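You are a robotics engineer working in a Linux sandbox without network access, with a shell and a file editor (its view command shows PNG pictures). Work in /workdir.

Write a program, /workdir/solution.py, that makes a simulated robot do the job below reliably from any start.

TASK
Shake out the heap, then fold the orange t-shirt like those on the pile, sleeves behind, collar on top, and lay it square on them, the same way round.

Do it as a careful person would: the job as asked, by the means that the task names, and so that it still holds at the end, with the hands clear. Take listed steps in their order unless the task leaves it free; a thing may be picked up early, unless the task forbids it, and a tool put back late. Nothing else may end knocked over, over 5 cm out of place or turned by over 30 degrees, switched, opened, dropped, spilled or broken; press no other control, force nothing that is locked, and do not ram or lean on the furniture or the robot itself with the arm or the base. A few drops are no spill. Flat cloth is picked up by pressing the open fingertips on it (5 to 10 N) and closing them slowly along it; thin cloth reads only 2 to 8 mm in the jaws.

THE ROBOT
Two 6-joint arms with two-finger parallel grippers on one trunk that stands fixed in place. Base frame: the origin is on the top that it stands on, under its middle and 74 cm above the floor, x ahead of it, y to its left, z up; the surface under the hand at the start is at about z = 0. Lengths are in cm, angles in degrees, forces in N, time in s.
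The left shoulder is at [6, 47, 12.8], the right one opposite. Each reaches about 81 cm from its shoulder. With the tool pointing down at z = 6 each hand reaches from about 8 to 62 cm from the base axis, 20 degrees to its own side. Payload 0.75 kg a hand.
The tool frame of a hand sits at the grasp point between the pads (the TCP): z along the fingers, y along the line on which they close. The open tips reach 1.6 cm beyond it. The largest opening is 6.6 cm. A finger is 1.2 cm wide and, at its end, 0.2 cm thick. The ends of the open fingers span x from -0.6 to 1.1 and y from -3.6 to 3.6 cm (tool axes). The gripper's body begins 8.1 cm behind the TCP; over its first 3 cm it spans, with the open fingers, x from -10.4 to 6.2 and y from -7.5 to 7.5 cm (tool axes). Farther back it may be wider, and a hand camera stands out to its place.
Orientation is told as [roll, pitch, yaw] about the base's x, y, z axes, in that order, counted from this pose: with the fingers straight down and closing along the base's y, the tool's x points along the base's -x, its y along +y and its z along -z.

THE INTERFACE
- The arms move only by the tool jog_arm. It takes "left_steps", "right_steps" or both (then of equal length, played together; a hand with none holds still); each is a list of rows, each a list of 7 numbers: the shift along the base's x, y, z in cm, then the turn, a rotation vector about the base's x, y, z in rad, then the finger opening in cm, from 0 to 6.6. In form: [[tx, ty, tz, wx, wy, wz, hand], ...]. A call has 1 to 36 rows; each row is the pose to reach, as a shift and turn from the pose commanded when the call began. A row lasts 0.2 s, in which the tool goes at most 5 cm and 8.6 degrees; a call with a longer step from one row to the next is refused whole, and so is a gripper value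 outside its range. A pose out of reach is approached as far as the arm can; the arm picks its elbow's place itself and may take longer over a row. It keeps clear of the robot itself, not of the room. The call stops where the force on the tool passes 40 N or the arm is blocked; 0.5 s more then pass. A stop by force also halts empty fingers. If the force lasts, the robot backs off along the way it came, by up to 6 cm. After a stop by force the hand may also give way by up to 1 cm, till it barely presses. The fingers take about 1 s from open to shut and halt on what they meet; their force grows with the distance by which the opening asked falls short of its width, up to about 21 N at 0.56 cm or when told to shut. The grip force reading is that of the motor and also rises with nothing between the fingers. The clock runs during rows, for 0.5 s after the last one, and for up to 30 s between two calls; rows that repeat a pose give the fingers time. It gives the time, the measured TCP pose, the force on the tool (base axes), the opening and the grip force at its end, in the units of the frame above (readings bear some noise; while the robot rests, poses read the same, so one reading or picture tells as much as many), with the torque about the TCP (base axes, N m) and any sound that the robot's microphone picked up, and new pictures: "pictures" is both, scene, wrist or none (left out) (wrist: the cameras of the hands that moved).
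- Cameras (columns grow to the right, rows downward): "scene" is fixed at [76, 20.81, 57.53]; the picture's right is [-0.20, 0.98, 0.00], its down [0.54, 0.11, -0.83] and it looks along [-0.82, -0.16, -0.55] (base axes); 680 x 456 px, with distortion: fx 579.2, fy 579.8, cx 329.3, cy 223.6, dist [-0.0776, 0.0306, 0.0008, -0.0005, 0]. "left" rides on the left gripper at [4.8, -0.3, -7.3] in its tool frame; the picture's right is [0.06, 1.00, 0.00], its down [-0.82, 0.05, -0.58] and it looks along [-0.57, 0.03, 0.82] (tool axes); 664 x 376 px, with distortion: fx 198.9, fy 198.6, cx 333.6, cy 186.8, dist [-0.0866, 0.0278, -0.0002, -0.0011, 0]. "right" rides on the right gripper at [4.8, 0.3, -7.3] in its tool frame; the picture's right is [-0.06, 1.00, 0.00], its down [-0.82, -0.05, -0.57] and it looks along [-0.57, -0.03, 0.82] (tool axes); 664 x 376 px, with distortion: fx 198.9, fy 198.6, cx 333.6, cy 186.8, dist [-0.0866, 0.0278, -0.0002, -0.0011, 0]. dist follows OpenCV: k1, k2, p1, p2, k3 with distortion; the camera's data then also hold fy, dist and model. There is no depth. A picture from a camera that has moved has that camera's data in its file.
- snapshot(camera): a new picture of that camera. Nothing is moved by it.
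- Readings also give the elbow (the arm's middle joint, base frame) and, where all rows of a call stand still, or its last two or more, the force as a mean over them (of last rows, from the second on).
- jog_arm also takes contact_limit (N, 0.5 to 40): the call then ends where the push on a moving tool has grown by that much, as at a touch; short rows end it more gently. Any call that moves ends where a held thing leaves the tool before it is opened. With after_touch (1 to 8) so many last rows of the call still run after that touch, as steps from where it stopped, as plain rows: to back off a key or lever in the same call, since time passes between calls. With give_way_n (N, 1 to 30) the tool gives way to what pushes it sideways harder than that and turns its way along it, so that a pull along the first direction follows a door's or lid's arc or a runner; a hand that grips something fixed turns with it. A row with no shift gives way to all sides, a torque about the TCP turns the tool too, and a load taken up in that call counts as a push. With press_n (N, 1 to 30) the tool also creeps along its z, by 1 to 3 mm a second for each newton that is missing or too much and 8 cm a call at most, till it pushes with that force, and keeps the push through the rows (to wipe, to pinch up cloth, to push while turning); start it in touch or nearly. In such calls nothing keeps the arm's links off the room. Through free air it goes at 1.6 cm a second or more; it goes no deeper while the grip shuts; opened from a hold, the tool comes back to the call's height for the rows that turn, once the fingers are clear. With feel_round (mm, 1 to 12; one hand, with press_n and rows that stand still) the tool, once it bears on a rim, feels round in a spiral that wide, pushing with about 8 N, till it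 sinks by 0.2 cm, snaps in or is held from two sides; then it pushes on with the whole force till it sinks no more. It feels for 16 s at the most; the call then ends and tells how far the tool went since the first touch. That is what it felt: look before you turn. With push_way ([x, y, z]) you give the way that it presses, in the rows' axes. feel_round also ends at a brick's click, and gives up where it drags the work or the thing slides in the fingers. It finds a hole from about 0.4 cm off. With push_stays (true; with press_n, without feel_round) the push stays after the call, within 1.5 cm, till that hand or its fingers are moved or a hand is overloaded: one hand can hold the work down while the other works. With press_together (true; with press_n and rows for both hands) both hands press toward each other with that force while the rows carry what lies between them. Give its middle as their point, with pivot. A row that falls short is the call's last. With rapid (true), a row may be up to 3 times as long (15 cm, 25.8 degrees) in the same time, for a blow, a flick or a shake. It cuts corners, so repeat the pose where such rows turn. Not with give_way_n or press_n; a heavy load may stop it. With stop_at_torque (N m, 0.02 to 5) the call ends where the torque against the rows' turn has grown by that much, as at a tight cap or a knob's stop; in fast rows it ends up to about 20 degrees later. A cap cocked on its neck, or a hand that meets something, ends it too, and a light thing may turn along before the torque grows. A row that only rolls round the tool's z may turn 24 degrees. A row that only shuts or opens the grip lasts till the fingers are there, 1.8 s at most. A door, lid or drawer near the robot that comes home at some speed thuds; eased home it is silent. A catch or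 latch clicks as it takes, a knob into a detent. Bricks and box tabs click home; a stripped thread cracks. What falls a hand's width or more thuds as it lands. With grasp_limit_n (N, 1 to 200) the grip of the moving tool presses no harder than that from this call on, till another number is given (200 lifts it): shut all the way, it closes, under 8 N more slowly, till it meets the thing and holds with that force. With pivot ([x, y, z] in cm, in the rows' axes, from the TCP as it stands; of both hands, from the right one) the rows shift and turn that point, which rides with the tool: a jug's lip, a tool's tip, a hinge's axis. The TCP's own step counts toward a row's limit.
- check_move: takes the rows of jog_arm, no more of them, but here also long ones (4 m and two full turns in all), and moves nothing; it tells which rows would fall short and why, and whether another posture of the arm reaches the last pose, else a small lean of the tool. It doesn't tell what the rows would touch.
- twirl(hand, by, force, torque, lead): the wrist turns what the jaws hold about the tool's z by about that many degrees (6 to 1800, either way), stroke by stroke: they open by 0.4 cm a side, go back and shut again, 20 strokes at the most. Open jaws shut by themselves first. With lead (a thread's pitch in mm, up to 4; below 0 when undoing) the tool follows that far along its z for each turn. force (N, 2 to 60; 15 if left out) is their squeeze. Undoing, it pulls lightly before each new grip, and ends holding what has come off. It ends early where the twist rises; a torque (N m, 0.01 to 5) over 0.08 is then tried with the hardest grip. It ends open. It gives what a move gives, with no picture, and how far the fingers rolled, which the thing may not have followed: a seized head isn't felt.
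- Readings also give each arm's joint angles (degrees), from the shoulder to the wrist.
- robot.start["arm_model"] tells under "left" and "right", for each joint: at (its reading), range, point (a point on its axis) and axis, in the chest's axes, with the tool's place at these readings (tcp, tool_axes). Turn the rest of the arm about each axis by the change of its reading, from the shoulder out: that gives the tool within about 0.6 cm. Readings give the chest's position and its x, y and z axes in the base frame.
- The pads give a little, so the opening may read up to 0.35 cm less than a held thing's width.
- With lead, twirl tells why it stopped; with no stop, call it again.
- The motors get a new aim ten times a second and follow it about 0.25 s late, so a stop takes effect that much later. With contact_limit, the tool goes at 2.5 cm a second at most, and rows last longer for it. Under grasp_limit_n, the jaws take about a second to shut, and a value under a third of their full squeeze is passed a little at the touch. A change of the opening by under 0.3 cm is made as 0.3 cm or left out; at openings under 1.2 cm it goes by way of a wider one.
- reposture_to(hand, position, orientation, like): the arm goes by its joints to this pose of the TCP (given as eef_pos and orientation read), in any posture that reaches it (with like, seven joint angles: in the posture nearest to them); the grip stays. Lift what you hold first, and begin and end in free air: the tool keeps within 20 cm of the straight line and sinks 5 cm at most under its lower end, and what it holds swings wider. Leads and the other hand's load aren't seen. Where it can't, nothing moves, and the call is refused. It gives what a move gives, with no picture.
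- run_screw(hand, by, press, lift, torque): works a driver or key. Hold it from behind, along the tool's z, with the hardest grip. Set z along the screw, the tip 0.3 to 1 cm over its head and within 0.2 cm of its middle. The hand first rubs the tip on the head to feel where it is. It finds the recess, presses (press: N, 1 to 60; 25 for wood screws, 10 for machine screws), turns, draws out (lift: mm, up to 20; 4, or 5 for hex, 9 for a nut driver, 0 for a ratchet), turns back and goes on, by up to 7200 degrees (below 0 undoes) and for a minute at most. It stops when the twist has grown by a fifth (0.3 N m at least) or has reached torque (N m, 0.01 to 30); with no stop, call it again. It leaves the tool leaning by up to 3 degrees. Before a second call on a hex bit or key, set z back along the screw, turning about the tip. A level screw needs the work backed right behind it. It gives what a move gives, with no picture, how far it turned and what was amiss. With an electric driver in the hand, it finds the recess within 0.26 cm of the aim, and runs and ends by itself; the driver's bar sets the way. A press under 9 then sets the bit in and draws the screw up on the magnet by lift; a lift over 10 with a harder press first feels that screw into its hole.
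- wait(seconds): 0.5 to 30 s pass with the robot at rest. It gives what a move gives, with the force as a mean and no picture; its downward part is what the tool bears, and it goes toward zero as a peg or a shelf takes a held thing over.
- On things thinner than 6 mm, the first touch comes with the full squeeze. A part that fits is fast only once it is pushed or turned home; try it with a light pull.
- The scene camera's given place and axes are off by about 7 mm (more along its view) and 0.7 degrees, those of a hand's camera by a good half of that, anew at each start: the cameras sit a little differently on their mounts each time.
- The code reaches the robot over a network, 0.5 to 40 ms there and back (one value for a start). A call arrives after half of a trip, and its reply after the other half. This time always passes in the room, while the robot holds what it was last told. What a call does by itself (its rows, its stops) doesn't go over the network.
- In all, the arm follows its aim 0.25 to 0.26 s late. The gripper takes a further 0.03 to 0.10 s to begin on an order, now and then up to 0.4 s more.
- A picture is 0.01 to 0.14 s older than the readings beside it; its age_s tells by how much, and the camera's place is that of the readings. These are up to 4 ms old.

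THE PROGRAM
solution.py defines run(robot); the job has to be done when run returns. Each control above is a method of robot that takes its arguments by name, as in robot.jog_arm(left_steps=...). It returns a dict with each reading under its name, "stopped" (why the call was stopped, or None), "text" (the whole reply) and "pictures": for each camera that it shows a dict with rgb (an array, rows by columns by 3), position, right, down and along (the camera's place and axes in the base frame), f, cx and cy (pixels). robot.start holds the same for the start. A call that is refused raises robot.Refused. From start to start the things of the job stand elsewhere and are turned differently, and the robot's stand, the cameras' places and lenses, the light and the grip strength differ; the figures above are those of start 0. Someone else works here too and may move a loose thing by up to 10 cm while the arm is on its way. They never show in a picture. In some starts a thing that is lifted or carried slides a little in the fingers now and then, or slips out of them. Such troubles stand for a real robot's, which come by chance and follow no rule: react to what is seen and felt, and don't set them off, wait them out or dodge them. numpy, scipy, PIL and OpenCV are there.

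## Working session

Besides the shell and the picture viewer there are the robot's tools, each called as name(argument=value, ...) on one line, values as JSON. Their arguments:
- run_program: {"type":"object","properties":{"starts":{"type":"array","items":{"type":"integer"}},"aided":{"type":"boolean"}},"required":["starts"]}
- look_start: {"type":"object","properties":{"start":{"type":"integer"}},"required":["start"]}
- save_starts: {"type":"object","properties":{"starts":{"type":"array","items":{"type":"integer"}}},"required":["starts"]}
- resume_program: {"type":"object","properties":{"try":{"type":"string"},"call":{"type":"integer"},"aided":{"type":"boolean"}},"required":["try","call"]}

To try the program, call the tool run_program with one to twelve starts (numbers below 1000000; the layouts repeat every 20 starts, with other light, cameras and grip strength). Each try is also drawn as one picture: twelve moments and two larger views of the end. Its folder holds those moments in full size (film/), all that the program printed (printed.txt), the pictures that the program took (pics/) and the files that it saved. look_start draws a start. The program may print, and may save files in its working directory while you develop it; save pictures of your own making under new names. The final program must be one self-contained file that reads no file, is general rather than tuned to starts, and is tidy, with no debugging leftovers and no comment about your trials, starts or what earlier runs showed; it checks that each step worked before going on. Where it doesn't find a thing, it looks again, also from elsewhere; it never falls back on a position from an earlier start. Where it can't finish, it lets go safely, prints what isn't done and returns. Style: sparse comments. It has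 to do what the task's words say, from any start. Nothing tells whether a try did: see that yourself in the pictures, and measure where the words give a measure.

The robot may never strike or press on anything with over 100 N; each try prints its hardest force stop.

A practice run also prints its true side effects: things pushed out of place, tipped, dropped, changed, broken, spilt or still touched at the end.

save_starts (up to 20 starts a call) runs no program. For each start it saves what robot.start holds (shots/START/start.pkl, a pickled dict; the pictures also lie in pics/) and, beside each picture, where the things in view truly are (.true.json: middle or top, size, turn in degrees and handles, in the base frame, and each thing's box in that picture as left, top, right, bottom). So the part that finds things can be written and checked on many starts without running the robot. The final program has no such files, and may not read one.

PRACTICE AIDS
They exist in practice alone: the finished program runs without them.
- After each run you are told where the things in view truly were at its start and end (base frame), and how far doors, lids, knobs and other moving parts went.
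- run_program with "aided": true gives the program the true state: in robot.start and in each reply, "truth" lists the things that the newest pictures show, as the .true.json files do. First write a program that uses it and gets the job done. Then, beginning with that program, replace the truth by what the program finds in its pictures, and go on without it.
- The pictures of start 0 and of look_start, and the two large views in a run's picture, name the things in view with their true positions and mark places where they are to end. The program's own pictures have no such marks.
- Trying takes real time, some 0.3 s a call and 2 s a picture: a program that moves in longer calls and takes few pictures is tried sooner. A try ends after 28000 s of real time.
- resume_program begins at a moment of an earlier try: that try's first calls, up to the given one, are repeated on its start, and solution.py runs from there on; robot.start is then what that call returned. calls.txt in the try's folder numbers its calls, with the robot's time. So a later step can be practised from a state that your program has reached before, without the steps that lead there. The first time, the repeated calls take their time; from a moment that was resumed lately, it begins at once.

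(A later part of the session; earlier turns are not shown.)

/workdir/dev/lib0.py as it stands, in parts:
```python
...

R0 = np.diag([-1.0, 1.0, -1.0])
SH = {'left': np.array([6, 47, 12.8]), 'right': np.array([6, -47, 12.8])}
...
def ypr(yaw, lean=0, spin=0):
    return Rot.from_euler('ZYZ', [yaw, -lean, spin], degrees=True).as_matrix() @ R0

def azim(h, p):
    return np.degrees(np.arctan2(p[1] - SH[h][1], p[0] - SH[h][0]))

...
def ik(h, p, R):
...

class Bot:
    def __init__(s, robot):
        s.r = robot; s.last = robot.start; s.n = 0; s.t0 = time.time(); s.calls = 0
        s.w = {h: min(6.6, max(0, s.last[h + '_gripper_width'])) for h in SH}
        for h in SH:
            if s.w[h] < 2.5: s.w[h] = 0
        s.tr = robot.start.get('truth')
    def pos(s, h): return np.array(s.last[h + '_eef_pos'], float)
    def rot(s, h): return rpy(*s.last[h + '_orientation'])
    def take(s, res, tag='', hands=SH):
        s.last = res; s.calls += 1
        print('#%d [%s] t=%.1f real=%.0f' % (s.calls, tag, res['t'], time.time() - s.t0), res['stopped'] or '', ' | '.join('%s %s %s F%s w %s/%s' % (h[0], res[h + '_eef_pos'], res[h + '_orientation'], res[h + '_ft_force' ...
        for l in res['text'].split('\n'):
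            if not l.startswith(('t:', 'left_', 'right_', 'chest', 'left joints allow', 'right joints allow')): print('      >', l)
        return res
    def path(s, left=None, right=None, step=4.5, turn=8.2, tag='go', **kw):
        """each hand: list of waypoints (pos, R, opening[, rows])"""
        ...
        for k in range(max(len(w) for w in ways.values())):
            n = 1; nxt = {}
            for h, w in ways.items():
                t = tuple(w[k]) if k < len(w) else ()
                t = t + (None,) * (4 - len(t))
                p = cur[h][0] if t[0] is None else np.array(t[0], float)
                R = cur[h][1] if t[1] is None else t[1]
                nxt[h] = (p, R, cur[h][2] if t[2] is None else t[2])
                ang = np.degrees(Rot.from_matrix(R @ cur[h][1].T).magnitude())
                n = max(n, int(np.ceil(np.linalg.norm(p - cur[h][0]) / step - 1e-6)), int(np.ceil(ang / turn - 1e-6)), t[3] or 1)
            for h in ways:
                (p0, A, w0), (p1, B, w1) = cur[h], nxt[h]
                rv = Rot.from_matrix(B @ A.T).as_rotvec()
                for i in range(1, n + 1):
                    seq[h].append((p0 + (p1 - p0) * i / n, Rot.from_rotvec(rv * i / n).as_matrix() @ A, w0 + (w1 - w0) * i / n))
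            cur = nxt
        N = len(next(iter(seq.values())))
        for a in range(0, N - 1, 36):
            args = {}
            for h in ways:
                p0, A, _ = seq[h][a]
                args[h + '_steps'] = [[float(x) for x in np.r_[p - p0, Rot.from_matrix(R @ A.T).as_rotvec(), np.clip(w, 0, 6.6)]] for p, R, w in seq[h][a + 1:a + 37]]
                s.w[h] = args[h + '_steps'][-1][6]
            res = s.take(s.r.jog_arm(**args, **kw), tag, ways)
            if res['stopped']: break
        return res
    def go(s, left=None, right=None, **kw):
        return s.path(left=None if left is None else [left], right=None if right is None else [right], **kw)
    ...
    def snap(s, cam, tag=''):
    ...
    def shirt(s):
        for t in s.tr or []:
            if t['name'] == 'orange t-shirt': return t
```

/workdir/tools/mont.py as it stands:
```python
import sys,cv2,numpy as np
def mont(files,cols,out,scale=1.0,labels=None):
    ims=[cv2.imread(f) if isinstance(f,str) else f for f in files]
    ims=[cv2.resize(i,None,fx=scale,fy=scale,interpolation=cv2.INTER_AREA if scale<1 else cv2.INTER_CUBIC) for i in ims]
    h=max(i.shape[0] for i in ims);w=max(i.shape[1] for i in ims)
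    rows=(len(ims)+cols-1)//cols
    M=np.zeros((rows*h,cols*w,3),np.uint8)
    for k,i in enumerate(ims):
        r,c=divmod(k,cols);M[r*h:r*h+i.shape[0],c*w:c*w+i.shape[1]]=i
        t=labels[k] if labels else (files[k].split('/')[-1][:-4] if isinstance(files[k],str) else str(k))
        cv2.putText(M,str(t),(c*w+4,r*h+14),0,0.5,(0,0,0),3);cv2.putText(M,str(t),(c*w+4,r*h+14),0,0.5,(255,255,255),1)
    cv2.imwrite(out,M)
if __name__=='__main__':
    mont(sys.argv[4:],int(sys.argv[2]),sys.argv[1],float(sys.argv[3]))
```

```bash
cd /workdir; ls runs; cat runs/*_start3/printed.txt | cut -c1-260
```

```text
002_start2
003_start2
003_start3
003_start4
003_start6
#1 [go] t=3.2 real=4  l [28.76, -0.63, 5.56] [-0.7, -10.1, -64.0] F[1.2, -0.8, 2.8] w 6.6/0.0 | r [21.92, -25.01, 18.23] [0.8, -59.7, 54.2] F[3.0, 3.4, 1.0] w 6.6/0.1
#2 [go] t=7.2 real=27  l [28.6, -0.56, 5.06] [-1.0, -9.9, -64.5] F[0.8, -1.4, 1.3] w 0.51/21.7
#3 [go] t=10.4 real=44  l [34.93, 4.01, 54.51] [0.8, -64.8, -57.0] F[-1.8, 0.0, 2.0] w 0.48/22.2
      > left hand out of reach, approached as far as the arm can: row 13 (row 13: the arm is stretched; short by 3.4 cm and 5.0 degrees)
#4 [shake] t=19.5 real=88  l [34.61, 4.08, 54.82] [0.6, -65.2, -56.7] F[-3.4, 3.4, -5.1] w 0.48/22.0
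      > left hand out of reach, approached as far as the arm can: row 11 (row 11: the arm is stretched; short by 0.3 cm and 0.0 degrees)
#5 snap s00_right_hang
   TRUTH {'centre': [35.0, 2.9, 41.1], 'top_z': 58.6, 'own_corners': [[30.5, 3.9, 20.0], [32.3, -1.0, 24.9], [38.3, -0.9, 38.3], [29.9, 0.7, 37.8]], 'lies_open': 0.1, 'neck': [35.1, 1.4, 57.0]}
#6 snap s01_scene_
   TRUTH {'centre': [35.0, 2.9, 41.0], 'top_z': 58.6, 'own_corners': [[30.4, 4.0, 19.9], [32.2, -0.9, 24.8], [38.3, -0.9, 38.2], [29.9, 0.7, 37.7]], 'lies_open': 0.1, 'neck': [35.1, 1.4, 56.9]}
LOW 0 [30.4  4.  19.9] 35.172956941377564
#7 [go] t=21.3 real=99  r [27.24, -3.05, 25.28] [-1.4, -64.7, 65.4] F[-1.1, -3.8, -2.2] w 6.6/0.0
#8 snap s02_right_near
   TRUTH {'centre': [35.0, 2.8, 40.7], 'top_z': 58.2, 'own_corners': [[30.3, 4.1, 19.6], [32.0, -0.8, 24.5], [38.5, -1.0, 37.8], [30.0, 0.6, 37.4]], 'lies_open': 0.1, 'neck': [35.2, 1.2, 56.5]}
#9 [go] t=31.0 real=145  r [30.96, 5.33, 21.07] [0.8, -65.3, 63.5] F[-1.7, -2.0, 0.5] w 0.26/7.8
#10 snap s03_right_got
   TRUTH {'centre': [34.9, 3.1, 40.7], 'top_z': 58.2, 'own_corners': [[29.8, 3.8, 19.5], [30.8, 3.5, 25.8], [38.4, -0.9, 37.7], [30.1, 0.9, 37.4]], 'lies_open': 0.1, 'neck': [35.2, 1.2, 56.6]}
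#11 [go] t=32.7 real=156  l [34.71, 4.0, 54.71] [0.5, -64.8, -56.6] F[0.4, 0.2, 1.4] w 6.58/0.1
#12 [go] t=33.4 real=159  l [34.86, 3.82, 54.19] [0.5, -64.0, -56.6] F[1.8, -2.8, 1.3] w 6.58/0.1
      > left hand out of reach, approached as far as the arm can: row 1 (row 1: the arm is stretched; short by 3.9 cm and 2.0 degrees)
#13 [go] t=36.9 real=173  l [21.4, 25.98, 18.73] [0.6, -61.4, -54.8] F[1.1, -2.5, 2.5] w 6.58/0.0 | r [35.37, -8.92, 69.51] [179.2, -80.8, -127.2] F[-0.7, -0.9, -1.0] w 0.26/7.7
#14 [shake] t=46.6 real=211  r [35.74, -8.92, 69.53] [179.4, -80.2, -127.2] F[-1.5, -1.6, -3.5] w 0.24/7.9
#15 snap s04_left_hang
   TRUTH {'centre': [38.0, -7.3, 46.1], 'top_z': 71.2, 'own_corners': [[36.0, -10.0, 67.2], [41.5, -12.4, 48.3], [33.8, -12.0, 23.9], [42.0, -6.8, 41.6]], 'lies_open': 0.1, 'neck': [44.4, -3.5, 32.1]}
#16 snap s05_scene_
   TRUTH {'centre': [38.0, -7.3, 46.1], 'top_z': 71.2, 'own_corners': [[36.0, -10.0, 67.2], [41.5, -12.4, 48.3], [33.9, -11.9, 23.9], [42.0, -6.8, 41.6]], 'lies_open': 0.1, 'neck': [44.4, -3.5, 32.1]}
LOW 2 [ 33.9 -11.9  23.9] 45.76420981509459
#17 [go] t=48.8 real=222  l [30.9, -5.02, 28.71] [-0.2, -64.2, -63.9] F[-2.9, 5.1, -1.9] w 6.58/0.0
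#18 snap s06_left_near
   TRUTH {'centre': [38.2, -7.0, 46.1], 'top_z': 71.2, 'own_corners': [[36.0, -10.0, 67.2], [41.6, -12.2, 48.3], [34.4, -11.5, 23.8], [42.2, -6.6, 41.6]], 'lies_open': 0.1, 'neck': [44.8, -3.2, 32.2]}
#19 [go] t=52.5 real=239  l [34.82, -12.72, 24.99] [0.4, -65.0, -65.4] F[-0.8, 2.7, 1.2] w 0.15/22.1
#20 snap s07_left_got
   TRUTH {'centre': [38.6, -7.7, 46.1], 'top_z': 71.2, 'own_corners': [[36.0, -10.0, 67.2], [41.8, -12.6, 48.4], [35.6, -15.5, 24.4], [42.2, -6.9, 41.6]], 'lies_open': 0.11, 'neck': [44.9, -2.7, 32.1]}
dist 44.68308180956189
#21 [go] t=54.9 real=256  l [40.66, 21.18, 41.77] [-2.2, -59.5, -57.8] F[0.2, -1.2, -3.2] w 0.13/21.6 | r [39.89, -22.09, 42.34] [1.0, -60.2, 58.7] F[5.9, 2.6, 3.6] w 0.24/8.1
#22 snap s08_scene_
   TRUTH {'centre': [41.9, -2.1, 28.4], 'top_z': 43.7, 'own_corners': [[39.2, -23.6, 41.1], [39.9, -7.7, 18.6], [41.1, 18.9, 40.7], [44.3, -14.2, 13.5]], 'lies_open': 0.2, 'neck': [41.9, 9.4, 17.6]}
#23 snap s09_left_
   TRUTH {'centre': [41.9, -2.2, 28.3], 'top_z': 43.6, 'own_corners': [[39.1, -23.6, 41.1], [39.7, -7.7, 18.4], [40.6, 18.8, 40.8], [44.2, -14.1, 13.4]], 'lies_open': 0.21, 'neck': [41.7, 9.1, 17.5]}
#24 snap s10_right_
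   TRUTH {'centre': [41.9, -2.3, 28.3], 'top_z': 43.6, 'own_corners': [[39.1, -23.6, 41.1], [39.5, -7.5, 18.3], [40.6, 18.8, 40.8], [44.2, -14.1, 13.3]], 'lies_open': 0.21, 'neck': [41.5, 9.0, 17.5]}
```

```bash
cd /workdir; python3 - <<'E'
import sys;sys.path.insert(0,'tools')
from mont import mont
fs=[]
for s in (2,3,6):
    fs+= [f'runs/003_start{s}/'+n+'.png' for n in ('s00_right_hang','s04_left_hang','s08_scene_')]
mont(fs,3,'v/a.png',0.9)
E
```

```text
(no output)
```

View /workdir/v/a.png

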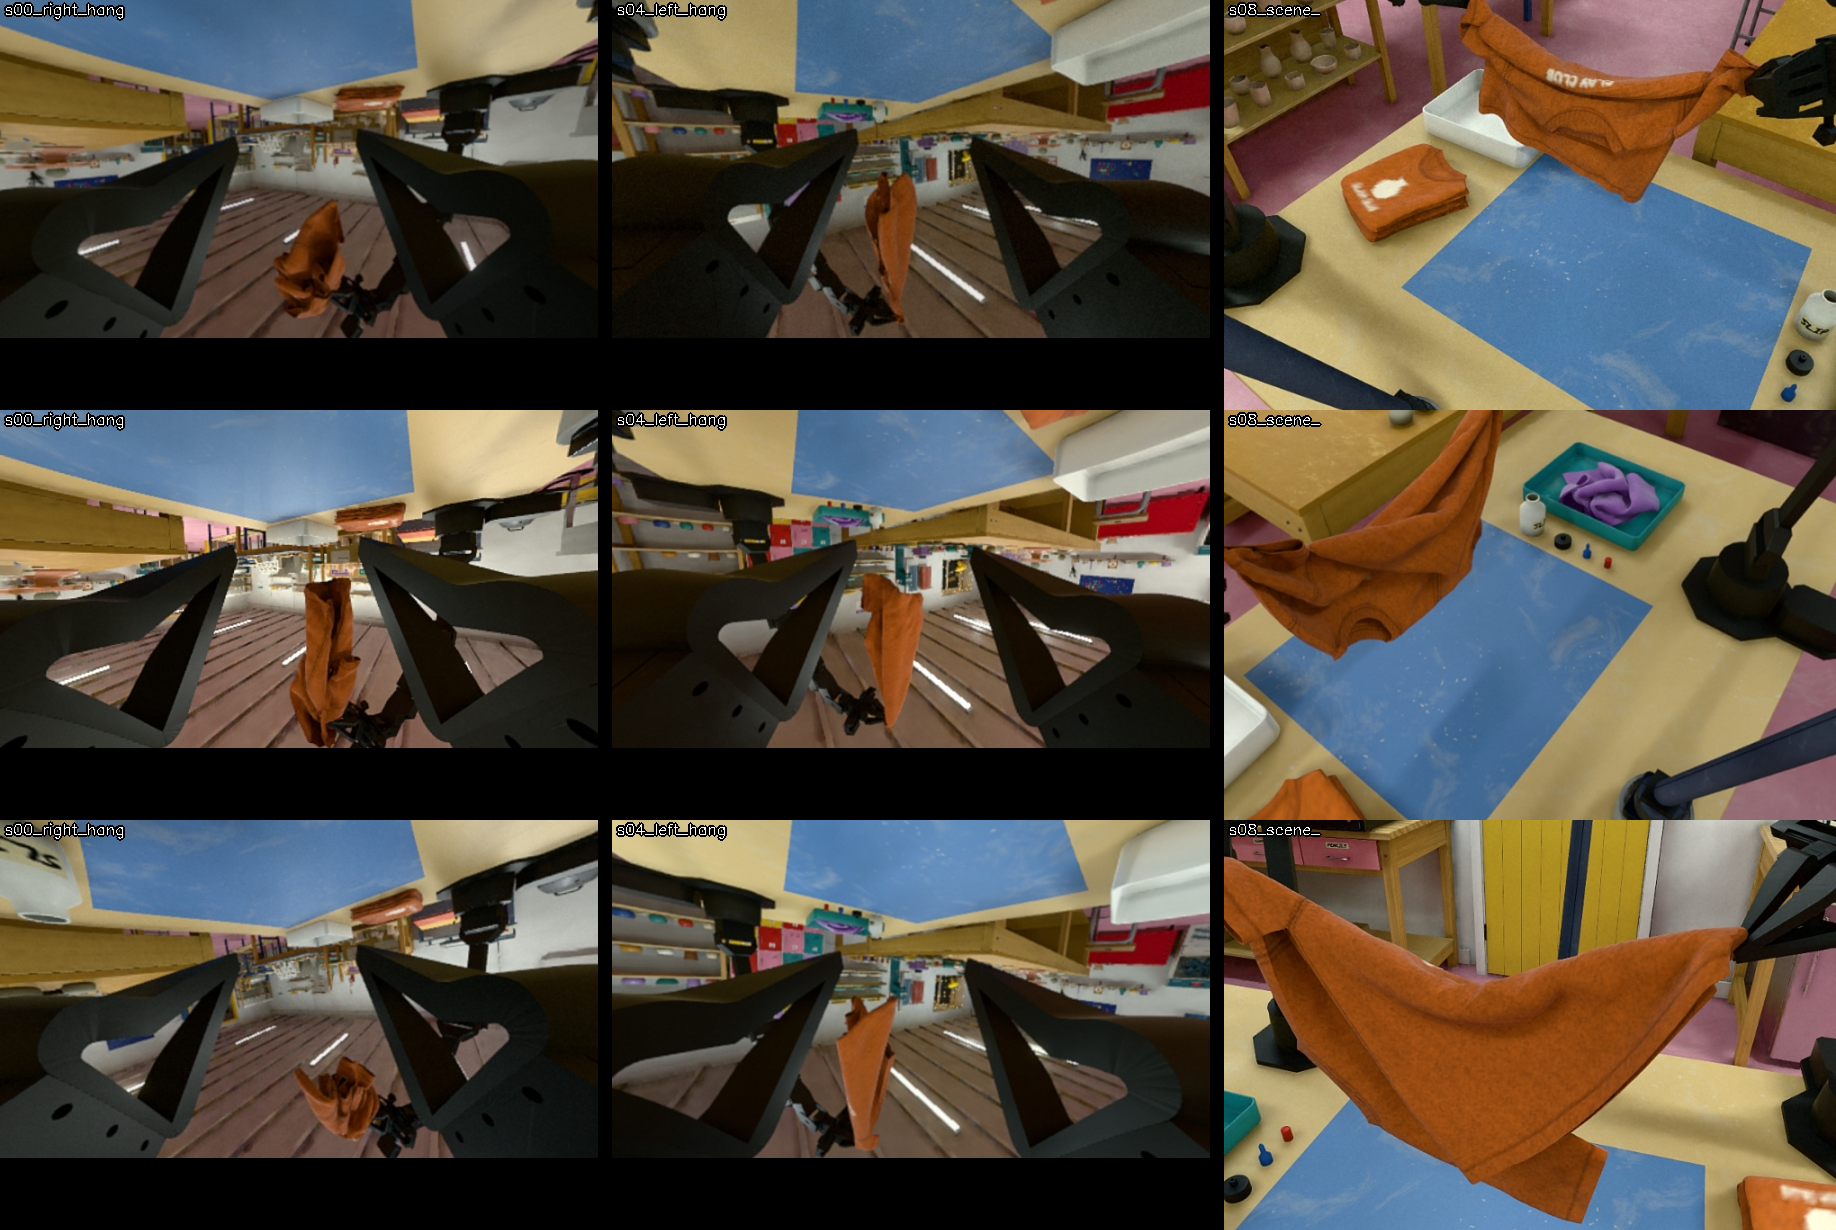

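```bash
cd /workdir; python3 - <<'E'
s=open('dev/lib0.py').read()
s=s.replace("R0 = np.diag","_log = open('log.txt', 'a')\ndef log(*a):\n    print(*a, file=_log, flush=True)\n\nR0 = np.diag",1)
s=s.replace("print('#","log('#").replace("print('  ","log('  ")
open('dev/lib0.py','w').write(s)
E
cat > dev/e3.py <<'E'
def pinch(b, tg, force=6, n=6):
    """tg: hand -> (point, R)"""
    b.path(**{h: [(np.r_[p[:2], 1.6] - 7 * R[:, 2], R, 6.6), (np.r_[p[:2], 1.0] - 1.6 * R[:, 2],)] for h, (p, R) in tg.items()}, tag='down')
    b.path(**{h: [(None, None, 6.6, 3), (None, None, 0, n), (None, None, 0, 2)] for h in tg}, press_n=force, tag='pinch')

def run(robot):
    b = Bot(robot)
    A, B = ypr(-60, 30), ypr(60, 30)
    b.path(left=[([47, 22, 30], A), ([43, 22, 18]), ([28, 22, 4], A), (None, None, 5, 3), ([28, 26, 20],)] if 0 else [([47, 22, 30], A), ([43, 22, 18],), ([28, 22, 4],), (None, None, 5, 3), ([28, 26, 25],)],
           right=[([47, -22, 30], B), ([43, -22, 18],), ([28, -22, 4],), (None, None, 5, 3), ([28, -26, 25],)])
    b.go(left=([22, 18, 42], ypr(0, 0), 0), right=([22, -18, 42], ypr(0, 0), 0))
    b.snap('left', 'top'); b.snap('right', 'top'); b.snap('scene')
    cs = np.array(b.shirt()['own_corners']); c = np.array(b.shirt()['centre'])
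    hl, hr = (cs[0], cs[1]) if cs[0, 1] > cs[1, 1] else (cs[1], cs[0])
    tg = {}
    for h, p in (('left', hl), ('right', hr)):
        d = (c - p)[:2]; d /= np.linalg.norm(d)
        q = p[:2] + 1.5 * d
        yaw = np.degrees(np.arctan2(d[1], d[0])) + 90
        az = azim(h, q); yaw = az + (yaw - az + 90) % 180 - 90
        tg[h] = (np.r_[q, 0], ypr(yaw))
        log(h, q, yaw, ik(h, np.r_[q, 2], ypr(yaw)))
    pinch(b, tg)
    b.snap('left', 'pinch'); b.snap('right', 'pinch')
    b.go(left=(b.pos('left') + [0, 0, 10],), right=(b.pos('right') + [0, 0, 10],))
    A, B = ypr(-70, 50), ypr(70, 50)
    b.go(left=([36, 13, 48], A), right=([36, -13, 48], B))
    b.snap('scene', 'up')
E
cat dev/lib0.py dev/e3.py > solution.py
```

```text
(no output)
```

resume_program(try="003_start6", call=24, aided=true)

```text
start 6: the program ran to its end; ended at 62 s after 12 calls; force stops 0; side effects: none; picture: runs/004_start6/film.png
truly, at the start (base frame, cm): orange t-shirt middle [28.5, 2.0, 3.2], its own corners (two of the hem, then the upper outer ends) [[35.5, 2.2, 0.2], [29.4, 2.1, 0.2], [25.5, 11.6, 0.1], [34.2, -6.1, 0.5]], the middle of its top edge [20.1, 1.8, 0.3], 19% lying open; folded orange t-shirt middle [31.6, 38.4, 3.1], turned -85.0 degrees; trailer nozzle middle [35.0, -33.8, 1.7], turned -90.0 degrees; nozzle cap middle [30.2, -33.8, 1.0], turned -90.0 degrees; folded orange t-shirt middle [31.8, 37.8, 1.0], turned -88.0 degrees; trailer lid middle [40.8, -33.8, 1.3], turned -90.0 degrees; slip trailer bottle middle [48.5, -33.8, 4.2], turned -90.0 degrees
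truly, at the end (base frame, cm): orange t-shirt middle [37.7, -0.2, 1.3], its own corners (two of the hem, then the upper outer ends) [[51.2, 3.4, 0.6], [31.8, 21.6, 0.2], [46.6, 11.4, 0.1], [28.1, -22.4, 0.5]], the middle of its top edge [45.0, -12.7, 0.3], 47% lying open
```

```bash
cd /workdir; d=$(ls -dt runs/* | head -1); echo $d; cut -c1-250 $d/log.txt; python3 tools/mont.py v/a.png 3 0.9 $d/s0*.png
```

```text
runs/004_start6
#1 [go] t=51.9 real=20  l [27.61, 26.26, 25.54] [0.4, -30.6, -60.7] F[-0.1, 0.1, -2.0] w 5.04/0.1 | r [27.84, -26.13, 24.44] [0.1, -29.6, 60.4] F[-0.3, 0.7, -2.7] w 4.99/0.2
#2 [go] t=54.2 real=23  l [22.77, 18.77, 40.81] [-0.5, -3.8, -6.2] F[-3.2, 5.4, -7.9] w 0.0/25.6 | r [22.82, -18.95, 40.84] [0.3, -3.8, 6.3] F[-3.3, -4.8, -6.7] w 0.0/25.8
      > left hand out of reach, approached as far as the arm can: row 9 (row 9: joint 5 at its end (1 is at the shoulder); short by 2.1 cm and 7.0 degrees)
      > right hand out of reach, approached as far as the arm can: row 9 (row 9: joint 5 at its end (1 is at the shoulder); short by 2.2 cm and 7.0 degrees)
#3 snap s00_left_top
   TRUTH {'centre': [37.7, -0.2, 1.3], 'top_z': 4.3, 'own_corners': [[51.2, 3.4, 0.6], [31.8, 21.6, 0.2], [46.6, 11.4, 0.1], [28.1, -22.4, 0.5]], 'lies_open': 0.47, 'neck': [45.0, -12.7, 0.3]}
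#4 snap s01_right_top
   TRUTH {'centre': [37.7, -0.2, 1.3], 'top_z': 4.3, 'own_corners': [[51.2, 3.4, 0.6], [31.8, 21.6, 0.2], [46.6, 11.4, 0.1], [28.1, -22.4, 0.5]], 'lies_open': 0.47, 'neck': [45.0, -12.7, 0.3]}
#5 snap s02_scene_
   TRUTH {'centre': [37.7, -0.2, 1.3], 'top_z': 4.3, 'own_corners': [[51.2, 3.4, 0.6], [31.8, 21.6, 0.2], [46.6, 11.4, 0.1], [28.1, -22.4, 0.5]], 'lies_open': 0.47, 'neck': [45.0, -12.7, 0.3]}
left [32.19186538 20.15209064] 15.143864902078704 [-45.7  15.2 112.1   0.   52.6 -60.9  38.6]
right [49.75064759  3.01350602] 104.93141717813754 None
#6 [down] t=56.8 real=29  l [29.11, 19.76, 18.85] [-0.8, -1.4, 8.1] F[0.2, -0.1, 2.2] w 4.55/0.0 | r [40.37, -4.32, 19.13] [0.3, -0.8, 71.4] F[-1.7, -1.5, -0.1] w 4.6/0.0
      > right hand out of reach, approached as far as the arm can: row 9 (row 9: the arm is stretched; short by 1.4 cm and 3.0 degrees)
#7 [pinch] t=57.9 real=30  l [29.1, 19.79, 18.04] [-0.4, -1.2, 8.3] F[0.4, -1.4, 2.7] w 6.55/0.0 | r [40.48, -4.2, 17.14] [0.7, 0.5, 71.3] F[4.5, 6.0, 0.9] w 6.58/0.0
      > right hand out of reach, approached as far as the arm can: row 2 (row 2: joint 3 at its end (1 is at the shoulder); short by 0.0 cm and 0.0 degrees)
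#8 snap s03_left_pinch
   TRUTH {'centre': [37.7, -0.2, 1.3], 'top_z': 4.3, 'own_corners': [[51.2, 3.4, 0.6], [31.8, 21.6, 0.2], [46.6, 11.4, 0.1], [28.1, -22.4, 0.5]], 'lies_open': 0.47, 'neck': [45.0, -12.7, 0.3]}
#9 snap s04_right_pinch
   TRUTH {'centre': [37.7, -0.2, 1.3], 'top_z': 4.3, 'own_corners': [[51.2, 3.4, 0.6], [31.8, 21.6, 0.2], [46.6, 11.4, 0.1], [28.1, -22.4, 0.5]], 'lies_open': 0.47, 'neck': [45.0, -12.7, 0.3]}
#10 [go] t=58.8 real=33  l [29.07, 19.89, 20.29] [0.5, -0.7, 8.4] F[-0.1, -0.3, -3.5] w 1.46/0.1 | r [40.29, -4.4, 19.18] [0.4, -0.7, 71.7] F[-2.6, -2.8, -0.4] w 1.85/0.0
      > right hand out of reach, approached as far as the arm can: row 1 (row 1: the arm is stretched; short by 2.2 cm and 0.0 degrees)
#11 [go] t=61.9 real=36  l [36.21, 12.87, 48.5] [-2.2, -50.0, -69.1] F[-6.2, 4.0, -7.8] w 0.0/16.2 | r [36.53, -12.55, 47.14] [0.9, -48.9, 69.0] F[-0.2, 0.7, -1.7] w 0.0/23.7
#12 snap s05_scene_up
   TRUTH {'centre': [37.7, -0.2, 1.3], 'top_z': 4.3, 'own_corners': [[51.2, 3.4, 0.6], [31.8, 21.6, 0.2], [46.6, 11.4, 0.1], [28.1, -22.4, 0.5]], 'lies_open': 0.47, 'neck': [45.0, -12.7, 0.3]}
```

View /workdir/v/a.png

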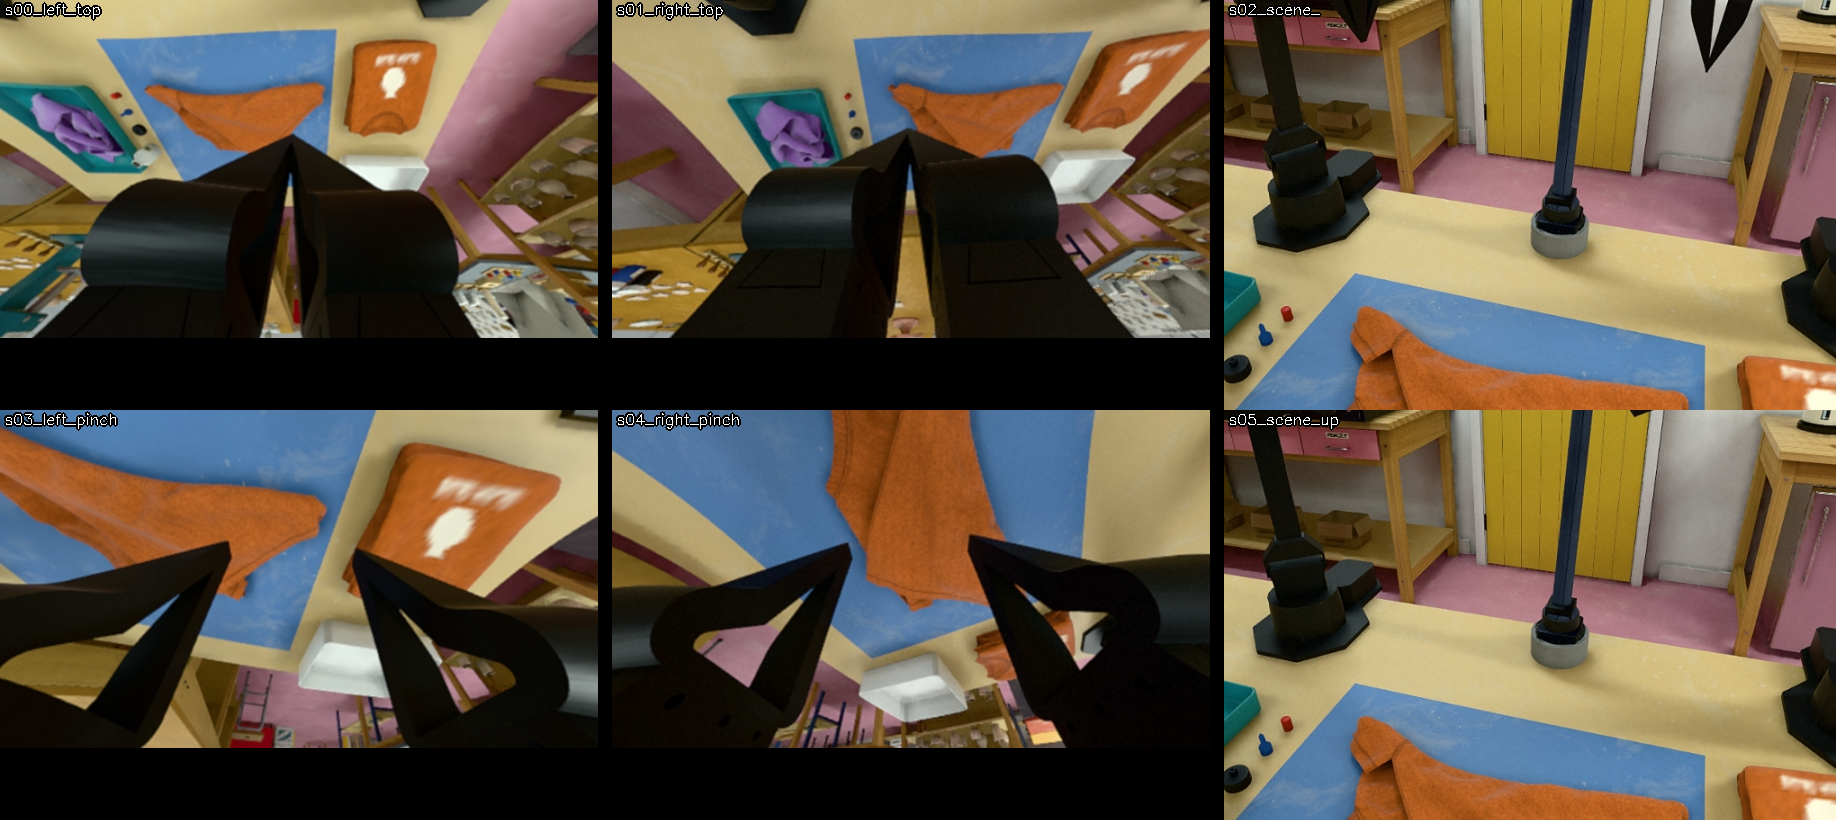

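```bash
cd /workdir; python3 - <<'E'
s=open('dev/lib0.py').read()
s=s.replace('''class Bot:''','''def ok(h, p, R, far=59.8):
    q = ik(h, p, R)
    return q is not None and q[6] <= far and -100 < q[1] < 67 and q[2] < 172 and -100 < q[4] < 123 and abs(q[5]) < 170

def reachable(h, p, R):
    """R leaned outward as little as needed"""
    a = np.radians(azim(h, p)); ax = np.array([np.sin(a), -np.cos(a), 0])
    turn = lambda d: Rot.from_rotvec(ax * np.radians(d)).as_matrix() @ R
    if ok(h, p, R): return R
    for d in range(4, 100, 4):
        if ok(h, p, turn(d)):
            lo, hi = d - 4, d
            for _ in range(5):
                m = (lo + hi) / 2
                lo, hi = (lo, m) if ok(h, p, turn(m)) else (m, hi)
            return turn(hi)
    return R

def grasp_rot(h, p, jaw, leans=(0, 10, 20, 30, 40, 50)):
    """jaws closing level along the direction jaw (degrees), least lean"""
    az = azim(h, p); yaw = az + (jaw - 90 - az + 90) % 180 - 90
    for l in leans:
        R = ypr(yaw, l)
        if ok(h, np.r_[p[:2], 1], R, 59) and ok(h, np.r_[p[:2], 8], R, 59.8): return R

class Bot:''')
s=s.replace('''                ang = np.degrees(Rot.from_matrix(R @ cur[h][1].T).magnitude())
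''','''                ang = np.degrees(Rot.from_matrix(R @ cur[h][1].T).magnitude())
''')
s=s.replace('''        N = len(next(iter(seq.values())))
''','''        for h in ways:
            seq[h] = seq[h][:1] + [(p, reachable(h, p, R), w) for p, R, w in seq[h][1:]]
        fine = {h: seq[h][:1] for h in ways}
        for k in range(1, len(next(iter(seq.values())))):
            rv = {h: Rot.from_matrix(seq[h][k][1] @ seq[h][k - 1][1].T).as_rotvec() for h in ways}
            n = max(1, int(np.ceil(max(np.degrees(np.linalg.norm(v)) for v in rv.values()) / (turn + .3))))
            for h in ways:
                (p0, A, w0), (p1, B, w1) = seq[h][k - 1], seq[h][k]
                fine[h] += [(p0 + (p1 - p0) * i / n, Rot.from_rotvec(rv[h] * i / n).as_matrix() @ A, w0 + (w1 - w0) * i / n) for i in range(1, n + 1)]
        seq = fine
        N = len(next(iter(seq.values())))
''')
s+='''
def pinch(b, tg, force=6, n=6, w=6.6):
    """tg: hand -> (point, R)"""
    b.path(**{h: [(np.r_[p[:2], 0] - 8 * R[:, 2], R, w), (np.r_[p[:2], 0] - 2.4 * R[:, 2],)] for h, (p, R) in tg.items()}, tag='down')
    b.path(**{h: [(None, None, w, 3), (None, None, 0, n), (None, None, 0, 2)] for h in tg}, press_n=force, tag='pinch')

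def top(b):
    b.go(left=([30, 16, 40], ypr(-40, 0), 6.6), right=([30, -16, 40], ypr(40, 0), 6.6))
    b.snap('left', 'top'); b.snap('right', 'top'); b.snap('scene')
'''
open('dev/lib0.py','w').write(s)
E
cat > dev/e4.py <<'E'
def run(robot):
    b = Bot(robot)
    b.snap('scene')
    cs = np.array(b.shirt()['own_corners']); c = np.array(b.shirt()['centre'])
    hl, hr = (cs[0], cs[1]) if cs[0, 1] > cs[1, 1] else (cs[1], cs[0])
    tg = {}
    for h, p in (('left', hl), ('right', hr)):
        d = (c - p)[:2]; d /= np.linalg.norm(d)
        q = p[:2] + 1.5 * d
        yaw = np.degrees(np.arctan2(d[1], d[0]))
        R = grasp_rot(h, q, yaw)
        if R is None: R = grasp_rot(h, q, azim(h, q) + 90)
        tg[h] = (np.r_[q, 0], R)
        log(h, q, yaw, ik(h, np.r_[q, 2], R))
    pinch(b, tg)
    b.snap('left', 'pinch'); b.snap('right', 'pinch')
    b.go(left=(b.pos('left') + [0, 0, 10],), right=(b.pos('right') + [0, 0, 10],))
    A, B = ypr(-70, 50), ypr(70, 50)
    b.go(left=([36, 13, 46], A), right=([36, -13, 46], B))
    b.snap('scene', 'up')
    def both(x, z, *r): return ([x, 13, z], *r), ([x, -13, z], *r)
    L, R = zip(both(44, 44), both(44, 44, None, None, 3), both(43, 32), both(36, 20), both(12, 4))
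    b.path(left=L, right=R)
    b.path(left=[(None, None, 4, 3), ([12, 17, 20],)], right=[(None, None, 4, 3), ([12, -17, 20],)])
    top(b)
E
cat dev/lib0.py dev/e4.py > solution.py
```

```text
(no output)
```

resume_program(try="004_start6", call=5, aided=true)

```text
start 6: the program ran to its end; ended at 31 s after 14 calls; force stops 0; side effects: none; picture: runs/005_start6/film.png
truly, at the start (base frame, cm): orange t-shirt middle [28.5, 2.0, 3.2], its own corners (two of the hem, then the upper outer ends) [[35.5, 2.2, 0.2], [29.4, 2.1, 0.2], [25.5, 11.6, 0.1], [34.2, -6.1, 0.5]], the middle of its top edge [20.1, 1.8, 0.3], 19% lying open; folded orange t-shirt middle [31.6, 38.4, 3.1], turned -85.0 degrees; trailer nozzle middle [35.0, -33.8, 1.7], turned -90.0 degrees; nozzle cap middle [30.2, -33.8, 1.0], turned -90.0 degrees; folded orange t-shirt middle [31.8, 37.8, 1.0], turned -88.0 degrees; trailer lid middle [40.8, -33.8, 1.3], turned -90.0 degrees; slip trailer bottle middle [48.5, -33.8, 4.2], turned -90.0 degrees
truly, at the end (base frame, cm): orange t-shirt middle [36.8, 7.5, 2.4], its own corners (two of the hem, then the upper outer ends) [[42.7, 5.5, 0.1], [38.0, 8.8, 0.1], [29.9, 14.8, 0.1], [44.6, -3.6, 0.5]], the middle of its top edge [29.8, -0.4, 0.2], 28% lying open; nozzle cap middle [30.2, -33.8, 1.0], turned -90.0 degrees; trailer nozzle middle [35.0, -33.8, 1.7], turned -90.0 degrees; folded orange t-shirt middle [31.8, 37.8, 1.0], turned -88.0 degrees; folded orange t-shirt middle [31.6, 38.4, 3.1], turned -85.0 degrees; trailer lid middle [40.8, -33.8, 1.3], turned -90.0 degrees; slip trailer bottle middle [48.5, -33.8, 4.2], turned -90.0 degrees; purple towel middle [40.4, -50.8, 2.4], its own corners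 [[32.3, -52.5, 0.7], [42.9, -43.2, 0.8], [54.0, -53.1, 0.7], [34.3, -61.0, 1.0]], 30% lying open
```

```bash
cd /workdir; d=$(ls -dt runs/* | head -1); echo $d; cut -c1-250 $d/log.txt; python3 tools/mont.py v/a.png 3 0.8 $d/s0[1-6]*.png; cat runs/004_start6/calls.txt | head -30
```

```text
runs/005_start6
#1 snap s00_scene_
   TRUTH {'centre': [36.5, 1.0, 50.5], 'top_z': 59.5, 'own_corners': [[41.3, 0.3, 44.2], [39.3, -0.9, 50.2], [37.1, 2.8, 40.9], [41.8, -5.9, 40.3]], 'lies_open': 0.13, 'neck': [33.6, -4.5, 44.1]}
left [39.81570053  0.51646034] 171.70285503016314 [-54.   53.7  43.5  -0.   82.8  44.3  58.2]
right [38.05878634 -0.05774787] 145.84030545433055 [55.7 51.6 47.6  0.  80.8 -0.2 57.6]
#2 [down] t=16.0 real=17  l [38.93, 2.24, 15.97] [2.8, -10.7, -91.7] F[-6.3, 10.8, 0.5] w 6.06/0.1 | r [35.32, -5.35, 9.22] [0.1, -10.3, 54.5] F[-5.2, -8.7, -3.5] w 6.6/0.2
      > left hand out of reach, approached as far as the arm can: row 10 (row 10: the arm would meet the other arm; short by 3.4 cm and 6.0 degrees)
      > right hand out of reach, approached as far as the arm can: row 10 (row 10: the arm would meet the other arm; short by 2.9 cm and 5.0 degrees)
#3 [pinch] t=19.7 real=21  l [41.43, 3.51, 13.15] [3.6, -10.0, -88.9] F[2.4, 10.1, 3.2] w 0.0/23.1 | r [36.51, -5.51, 7.03] [0.2, -10.4, 52.1] F[-2.2, -9.8, 1.3] w 0.0/25.1
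#4 snap s01_left_pinch
   TRUTH {'centre': [36.8, 7.5, 2.4], 'top_z': 7.4, 'own_corners': [[42.7, 5.5, 0.1], [38.0, 8.8, 0.1], [29.9, 14.8, 0.1], [44.6, -3.6, 0.5]], 'lies_open': 0.28, 'neck': [29.8, -0.4, 0.2]}
#5 snap s02_right_pinch
   TRUTH {'centre': [36.8, 7.5, 2.4], 'top_z': 7.4, 'own_corners': [[42.7, 5.5, 0.1], [38.0, 8.8, 0.1], [29.9, 14.8, 0.1], [44.6, -3.6, 0.5]], 'lies_open': 0.28, 'neck': [29.8, -0.4, 0.2]}
#6 [go] t=21.0 real=25  l [41.8, 3.61, 22.35] [4.3, -10.8, -88.6] F[-5.3, 19.7, -8.0] w 0.0/23.6 | r [36.79, -5.3, 16.29] [0.1, -10.3, 51.6] F[-1.7, -11.3, 0.4] w 0.0/25.1
#7 [go] t=23.1 real=27  l [33.28, 9.95, 45.8] [3.9, -50.3, -75.9] F[3.4, -2.9, 2.6] w 0.0/23.2 | r [35.38, -11.34, 45.8] [-2.4, -49.5, 74.8] F[-1.0, -0.2, -3.0] w 0.0/25.1
#8 snap s03_scene_up
   TRUTH {'centre': [36.8, 7.5, 2.4], 'top_z': 7.4, 'own_corners': [[42.7, 5.5, 0.1], [38.0, 8.8, 0.1], [29.9, 14.8, 0.1], [44.6, -3.6, 0.5]], 'lies_open': 0.28, 'neck': [29.8, -0.4, 0.2]}
#9 [go] t=28.2 real=33  l [18.41, 13.62, 9.46] [1.2, -52.2, -72.1] F[1.7, -0.2, 3.5] w 0.0/23.2 | r [18.05, -13.82, 9.47] [-4.0, -50.8, 76.0] F[-0.6, 0.5, 2.5] w 0.0/25.7
      > left hand out of reach, approached as far as the arm can: row 19 (row 19: joint 6 at its end (1 is at the shoulder); short by 3.8 cm and 0.0 degrees)
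      > right hand out of reach, approached as far as the arm can: row 19 (row 19: joint 6 at its end (1 is at the shoulder); short by 3.3 cm and 0.0 degrees)
#10 [go] t=30.1 real=36  l [17.86, 13.93, 9.84] [1.4, -51.4, -72.9] F[4.9, -2.4, -1.3] w 4.0/0.1 | r [17.64, -14.0, 9.62] [-3.7, -50.2, 75.8] F[2.4, 3.2, -3.0] w 4.0/0.0
      > left hand out of reach, approached as far as the arm can: row 4 (row 4: joint 6 at its end (1 is at the shoulder); short by 3.2 cm and 0.0 degrees)
      > right hand out of reach, approached as far as the arm can: row 4 (row 4: joint 6 at its end (1 is at the shoulder); short by 3.6 cm and 0.0 degrees)
#11 [go] t=31.0 real=37  l [17.87, 14.31, 10.07] [3.5, -49.6, -75.1] F[1.4, -0.8, -3.6] w 4.29/0.0 | r [17.5, -14.27, 9.83] [-3.3, -48.6, 75.3] F[1.4, 0.8, -4.5] w 4.29/0.0
      > left hand out of reach, approached as far as the arm can: row 1 (row 1: the arm can't take that pose from this posture; short by 3.4 cm and 6.0 degrees)
      > right hand out of reach, approached as far as the arm can: row 1 (row 1: the arm can't take that pose from this posture; short by 3.3 cm and 6.0 degrees)
#12 snap s04_left_top
   TRUTH {'centre': [36.8, 7.5, 2.4], 'top_z': 7.4, 'own_corners': [[42.7, 5.5, 0.1], [38.0, 8.8, 0.1], [29.9, 14.8, 0.1], [44.6, -3.6, 0.5]], 'lies_open': 0.28, 'neck': [29.8, -0.4, 0.2]}
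#13 snap s05_right_top
   TRUTH {'centre': [36.8, 7.5, 2.4], 'top_z': 7.4, 'own_corners': [[42.7, 5.5, 0.1], [38.0, 8.8, 0.1], [29.9, 14.8, 0.1], [44.6, -3.6, 0.5]], 'lies_open': 0.28, 'neck': [29.8, -0.4, 0.2]}
#14 snap s06_scene_
   TRUTH {'centre': [36.8, 7.5, 2.4], 'top_z': 7.4, 'own_corners': [[42.7, 5.5, 0.1], [38.0, 8.8, 0.1], [29.9, 14.8, 0.1], [44.6, -3.6, 0.5]], 'lies_open': 0.28, 'neck': [29.8, -0.4, 0.2]}
1 3.2 s jog_arm
2 6.7 s jog_arm
3 10.1 s jog_arm
4 13.1 s jog_arm
5 13.2 s snapshot
6 13.2 s snapshot
7 15.5 s jog_arm
8 15.5 s snapshot
9 29.0 s jog_arm
10 29.1 s snapshot
11 30.8 s jog_arm
12 31.6 s jog_arm
13 34.6 s jog_arm
14 37.4 s jog_arm
15 37.4 s snapshot
16 37.5 s snapshot
17 39.5 s jog_arm
18 39.5 s snapshot
19 44.4 s jog_arm
20 44.5 s snapshot
21 46.6 s jog_arm
22 46.6 s snapshot
23 46.7 s snapshot
24 46.7 s snapshot
25 51.9 s jog_arm
26 54.2 s jog_arm
27 54.2 s snapshot
28 54.3 s snapshot
29 54.3 s snapshot
30 56.8 s jog_arm
```

```bash
cd /workdir; python3 - <<'E'
s=open('dev/lib0.py').read()
s=s.replace("-100 < q[4] < 123 and abs(q[5]) < 170","12 < q[4] < 123 and abs(q[5]) < 170 and abs(q[3]) < 100")
s=s.replace('''    for d in range(4, 100, 4):
        if ok(h, p, turn(d)):
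            lo, hi = d - 4, d''','''    for d in sorted(range(-80, 100, 4), key=abs):
        if ok(h, p, turn(d)):
            lo, hi = d - 4 * np.sign(d), d''')
open('dev/lib0.py','w').write(s)
E
sed -i 's/A, B = ypr(-70, 50), ypr(70, 50)/A, B = ypr(-70, 40), ypr(70, 40)/; s/both(12, 4))/both(14, 4))/; s/(\[12, 17, 20\],)/([14, 17, 20],ypr(-70,20))/; s/(\[12, -17, 20\],)/([14, -17, 20],ypr(70,20))/' dev/e4.py
cat dev/lib0.py dev/e4.py > solution.py
cat > tools/last.sh <<'E'
#!/bin/bash
cd /workdir; d=$(ls -dt runs/* | head -1); echo $d $(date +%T); grep -v snap $d/log.txt | uniq | cut -c1-${W:-220}; tail -1 $d/calls.txt
python3 tools/mont.py v/a.png ${C:-3} ${S:-0.8} $d/${1:-s*}.png
E
chmod +x tools/last.sh
```

```text
(no output)
```

resume_program(try="004_start6", call=29, aided=true)

```text
start 6: the program ran to its end; ended at 80 s after 14 calls; force stops 0; side effects: none; picture: runs/006_start6/film.png
truly, at the start (base frame, cm): orange t-shirt middle [28.5, 2.0, 3.2], its own corners (two of the hem, then the upper outer ends) [[35.5, 2.2, 0.2], [29.4, 2.1, 0.2], [25.5, 11.6, 0.1], [34.2, -6.1, 0.5]], the middle of its top edge [20.1, 1.8, 0.3], 19% lying open; folded orange t-shirt middle [31.6, 38.4, 3.1], turned -85.0 degrees; trailer nozzle middle [35.0, -33.8, 1.7], turned -90.0 degrees; nozzle cap middle [30.2, -33.8, 1.0], turned -90.0 degrees; folded orange t-shirt middle [31.8, 37.8, 1.0], turned -88.0 degrees; trailer lid middle [40.8, -33.8, 1.3], turned -90.0 degrees; slip trailer bottle middle [48.5, -33.8, 4.2], turned -90.0 degrees
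truly, at the end (base frame, cm): orange t-shirt middle [20.4, -5.6, 1.2], its own corners (two of the hem, then the upper outer ends) [[18.4, -11.3, 4.7], [18.1, 15.1, 0.2], [23.2, -8.3, 1.2], [35.8, -22.0, 1.2]], the middle of its top edge [21.1, -20.4, 0.3], 38% lying open; nozzle cap middle [30.2, -33.8, 1.0], turned -90.0 degrees; trailer nozzle middle [35.0, -33.8, 1.7], turned -90.0 degrees; folded orange t-shirt middle [31.6, 38.4, 3.1], turned -85.0 degrees
```

```bash
/workdir/tools/last.sh 's0[1-6]*'
```

```text
runs/006_start6 10:00:48
   TRUTH {'centre': [37.7, -0.2, 1.3], 'top_z': 4.3, 'own_corners': [[51.2, 3.4, 0.6], [31.8, 21.6, 0.2], [46.6, 11.4, 0.1], [28.1, -22.4, 0.5]], 'lies_open': 0.47, 'neck': [45.0, -12.7, 0.3]}
left [32.19186538 20.15209064] -74.8561350979213 [-45.7  15.2 112.1  -0.   52.6 -60.9  38.6]
right [49.75064759  3.01350602] -165.06858282186246 [48.8 52.1 51.8  0.  46.1 -0.  56.8]
#2 [down] t=57.5 real=6  l [32.01, 20.29, 2.78] [-0.4, -0.3, 15.0] F[0.8, -0.9, 3.6] w 6.6/0.1 | r [48.48, 1.74, 1.9] [1.1, -29.3, 48.1] F[-5.3, -7.1, 4.5] w 6.6/0.1
#3 [pinch] t=62.1 real=38  l [32.24, 19.86, 1.93] [-1.3, -0.8, 14.9] F[2.5, -3.6, 9.0] w 0.65/19.7 | r [47.56, 3.69, 1.99] [1.7, -30.8, 49.5] F[-4.2, 0.6, 7.1] w 0.47/33.0
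   TRUTH {'centre': [38.3, 1.1, 1.1], 'top_z': 4.1, 'own_corners': [[50.5, 5.3, 1.4], [32.6, 19.7, 1.1], [46.9, 11.8, 0.1], [29.7, -21.9, 0.7]], 'lies_open': 0.43, 'neck': [45.6, -10.0, 0.9]}
#6 [go] t=63.3 real=51  l [31.91, 20.44, 10.62] [0.4, 0.0, 15.0] F[2.8, -2.8, -4.0] w 0.62/19.8 | r [47.3, 3.62, 8.83] [1.9, -27.6, 49.8] F[-1.1, 4.9, -3.1] w 0.44/33.2
#7 [go] t=66.3 real=72  l [35.64, 11.64, 46.46] [-2.6, -39.7, -70.0] F[-5.7, -1.8, -8.7] w 0.6/19.0 | r [37.27, -12.67, 47.85] [0.7, -42.2, 68.8] F[-2.5, 4.9, -3.1] w 0.44/32.6
      > right hand out of reach, approached as far as the arm can: row 12 (row 12: the arm is stretched; short by 0.8 cm and 0.0 degrees)
   TRUTH {'centre': [35.9, -8.6, 38.3], 'top_z': 49.7, 'own_corners': [[39.4, -10.0, 47.8], [35.8, 10.4, 46.5], [42.3, -9.3, 39.9], [32.4, -21.9, 19.2]], 'lies_open': 0.18, 'neck': [40.0, -20.6, 36.8]}
#9 [go] t=71.2 real=111  l [14.74, 13.22, 5.55] [-0.8, -34.2, -70.4] F[1.4, -14.6, 1.6] w 0.62/19.2 | r [15.48, -13.13, 6.12] [-0.6, -35.8, 69.0] F[0.3, 14.0, 1.4] w 0.44/32.6
      > right hand out of reach, approached as far as the arm can: row 19 (row 19: the arm would meet the robot's body; short by 1.4 cm and 1.0 degrees)
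#10 [go] t=78.3 real=146  l [13.92, 18.35, 18.27] [1.0, -16.4, -70.3] F[0.1, -0.6, -2.9] w 4.0/0.1 | r [14.25, -18.45, 18.26] [-1.7, -16.5, 70.2] F[0.4, 1.6, -4.3] w 3.98/0.0
#11 [go] t=80.2 real=148  l [30.32, 15.49, 40.39] [-1.6, -8.4, -40.2] F[-4.0, 5.6, -6.4] w 6.58/0.1 | r [30.07, -15.25, 40.41] [1.8, -8.5, 40.1] F[-3.5, -5.2, -5.2] w 6.6/0.1
   TRUTH {'centre': [20.4, -5.6, 1.2], 'top_z': 5.4, 'own_corners': [[18.4, -11.3, 4.7], [18.1, 15.1, 0.2], [23.2, -8.3, 1.2], [35.8, -22.0, 1.2]], 'lies_open': 0.38, 'neck': [21.1, -20.4, 0.3]}
43 80.3 s snapshot
```

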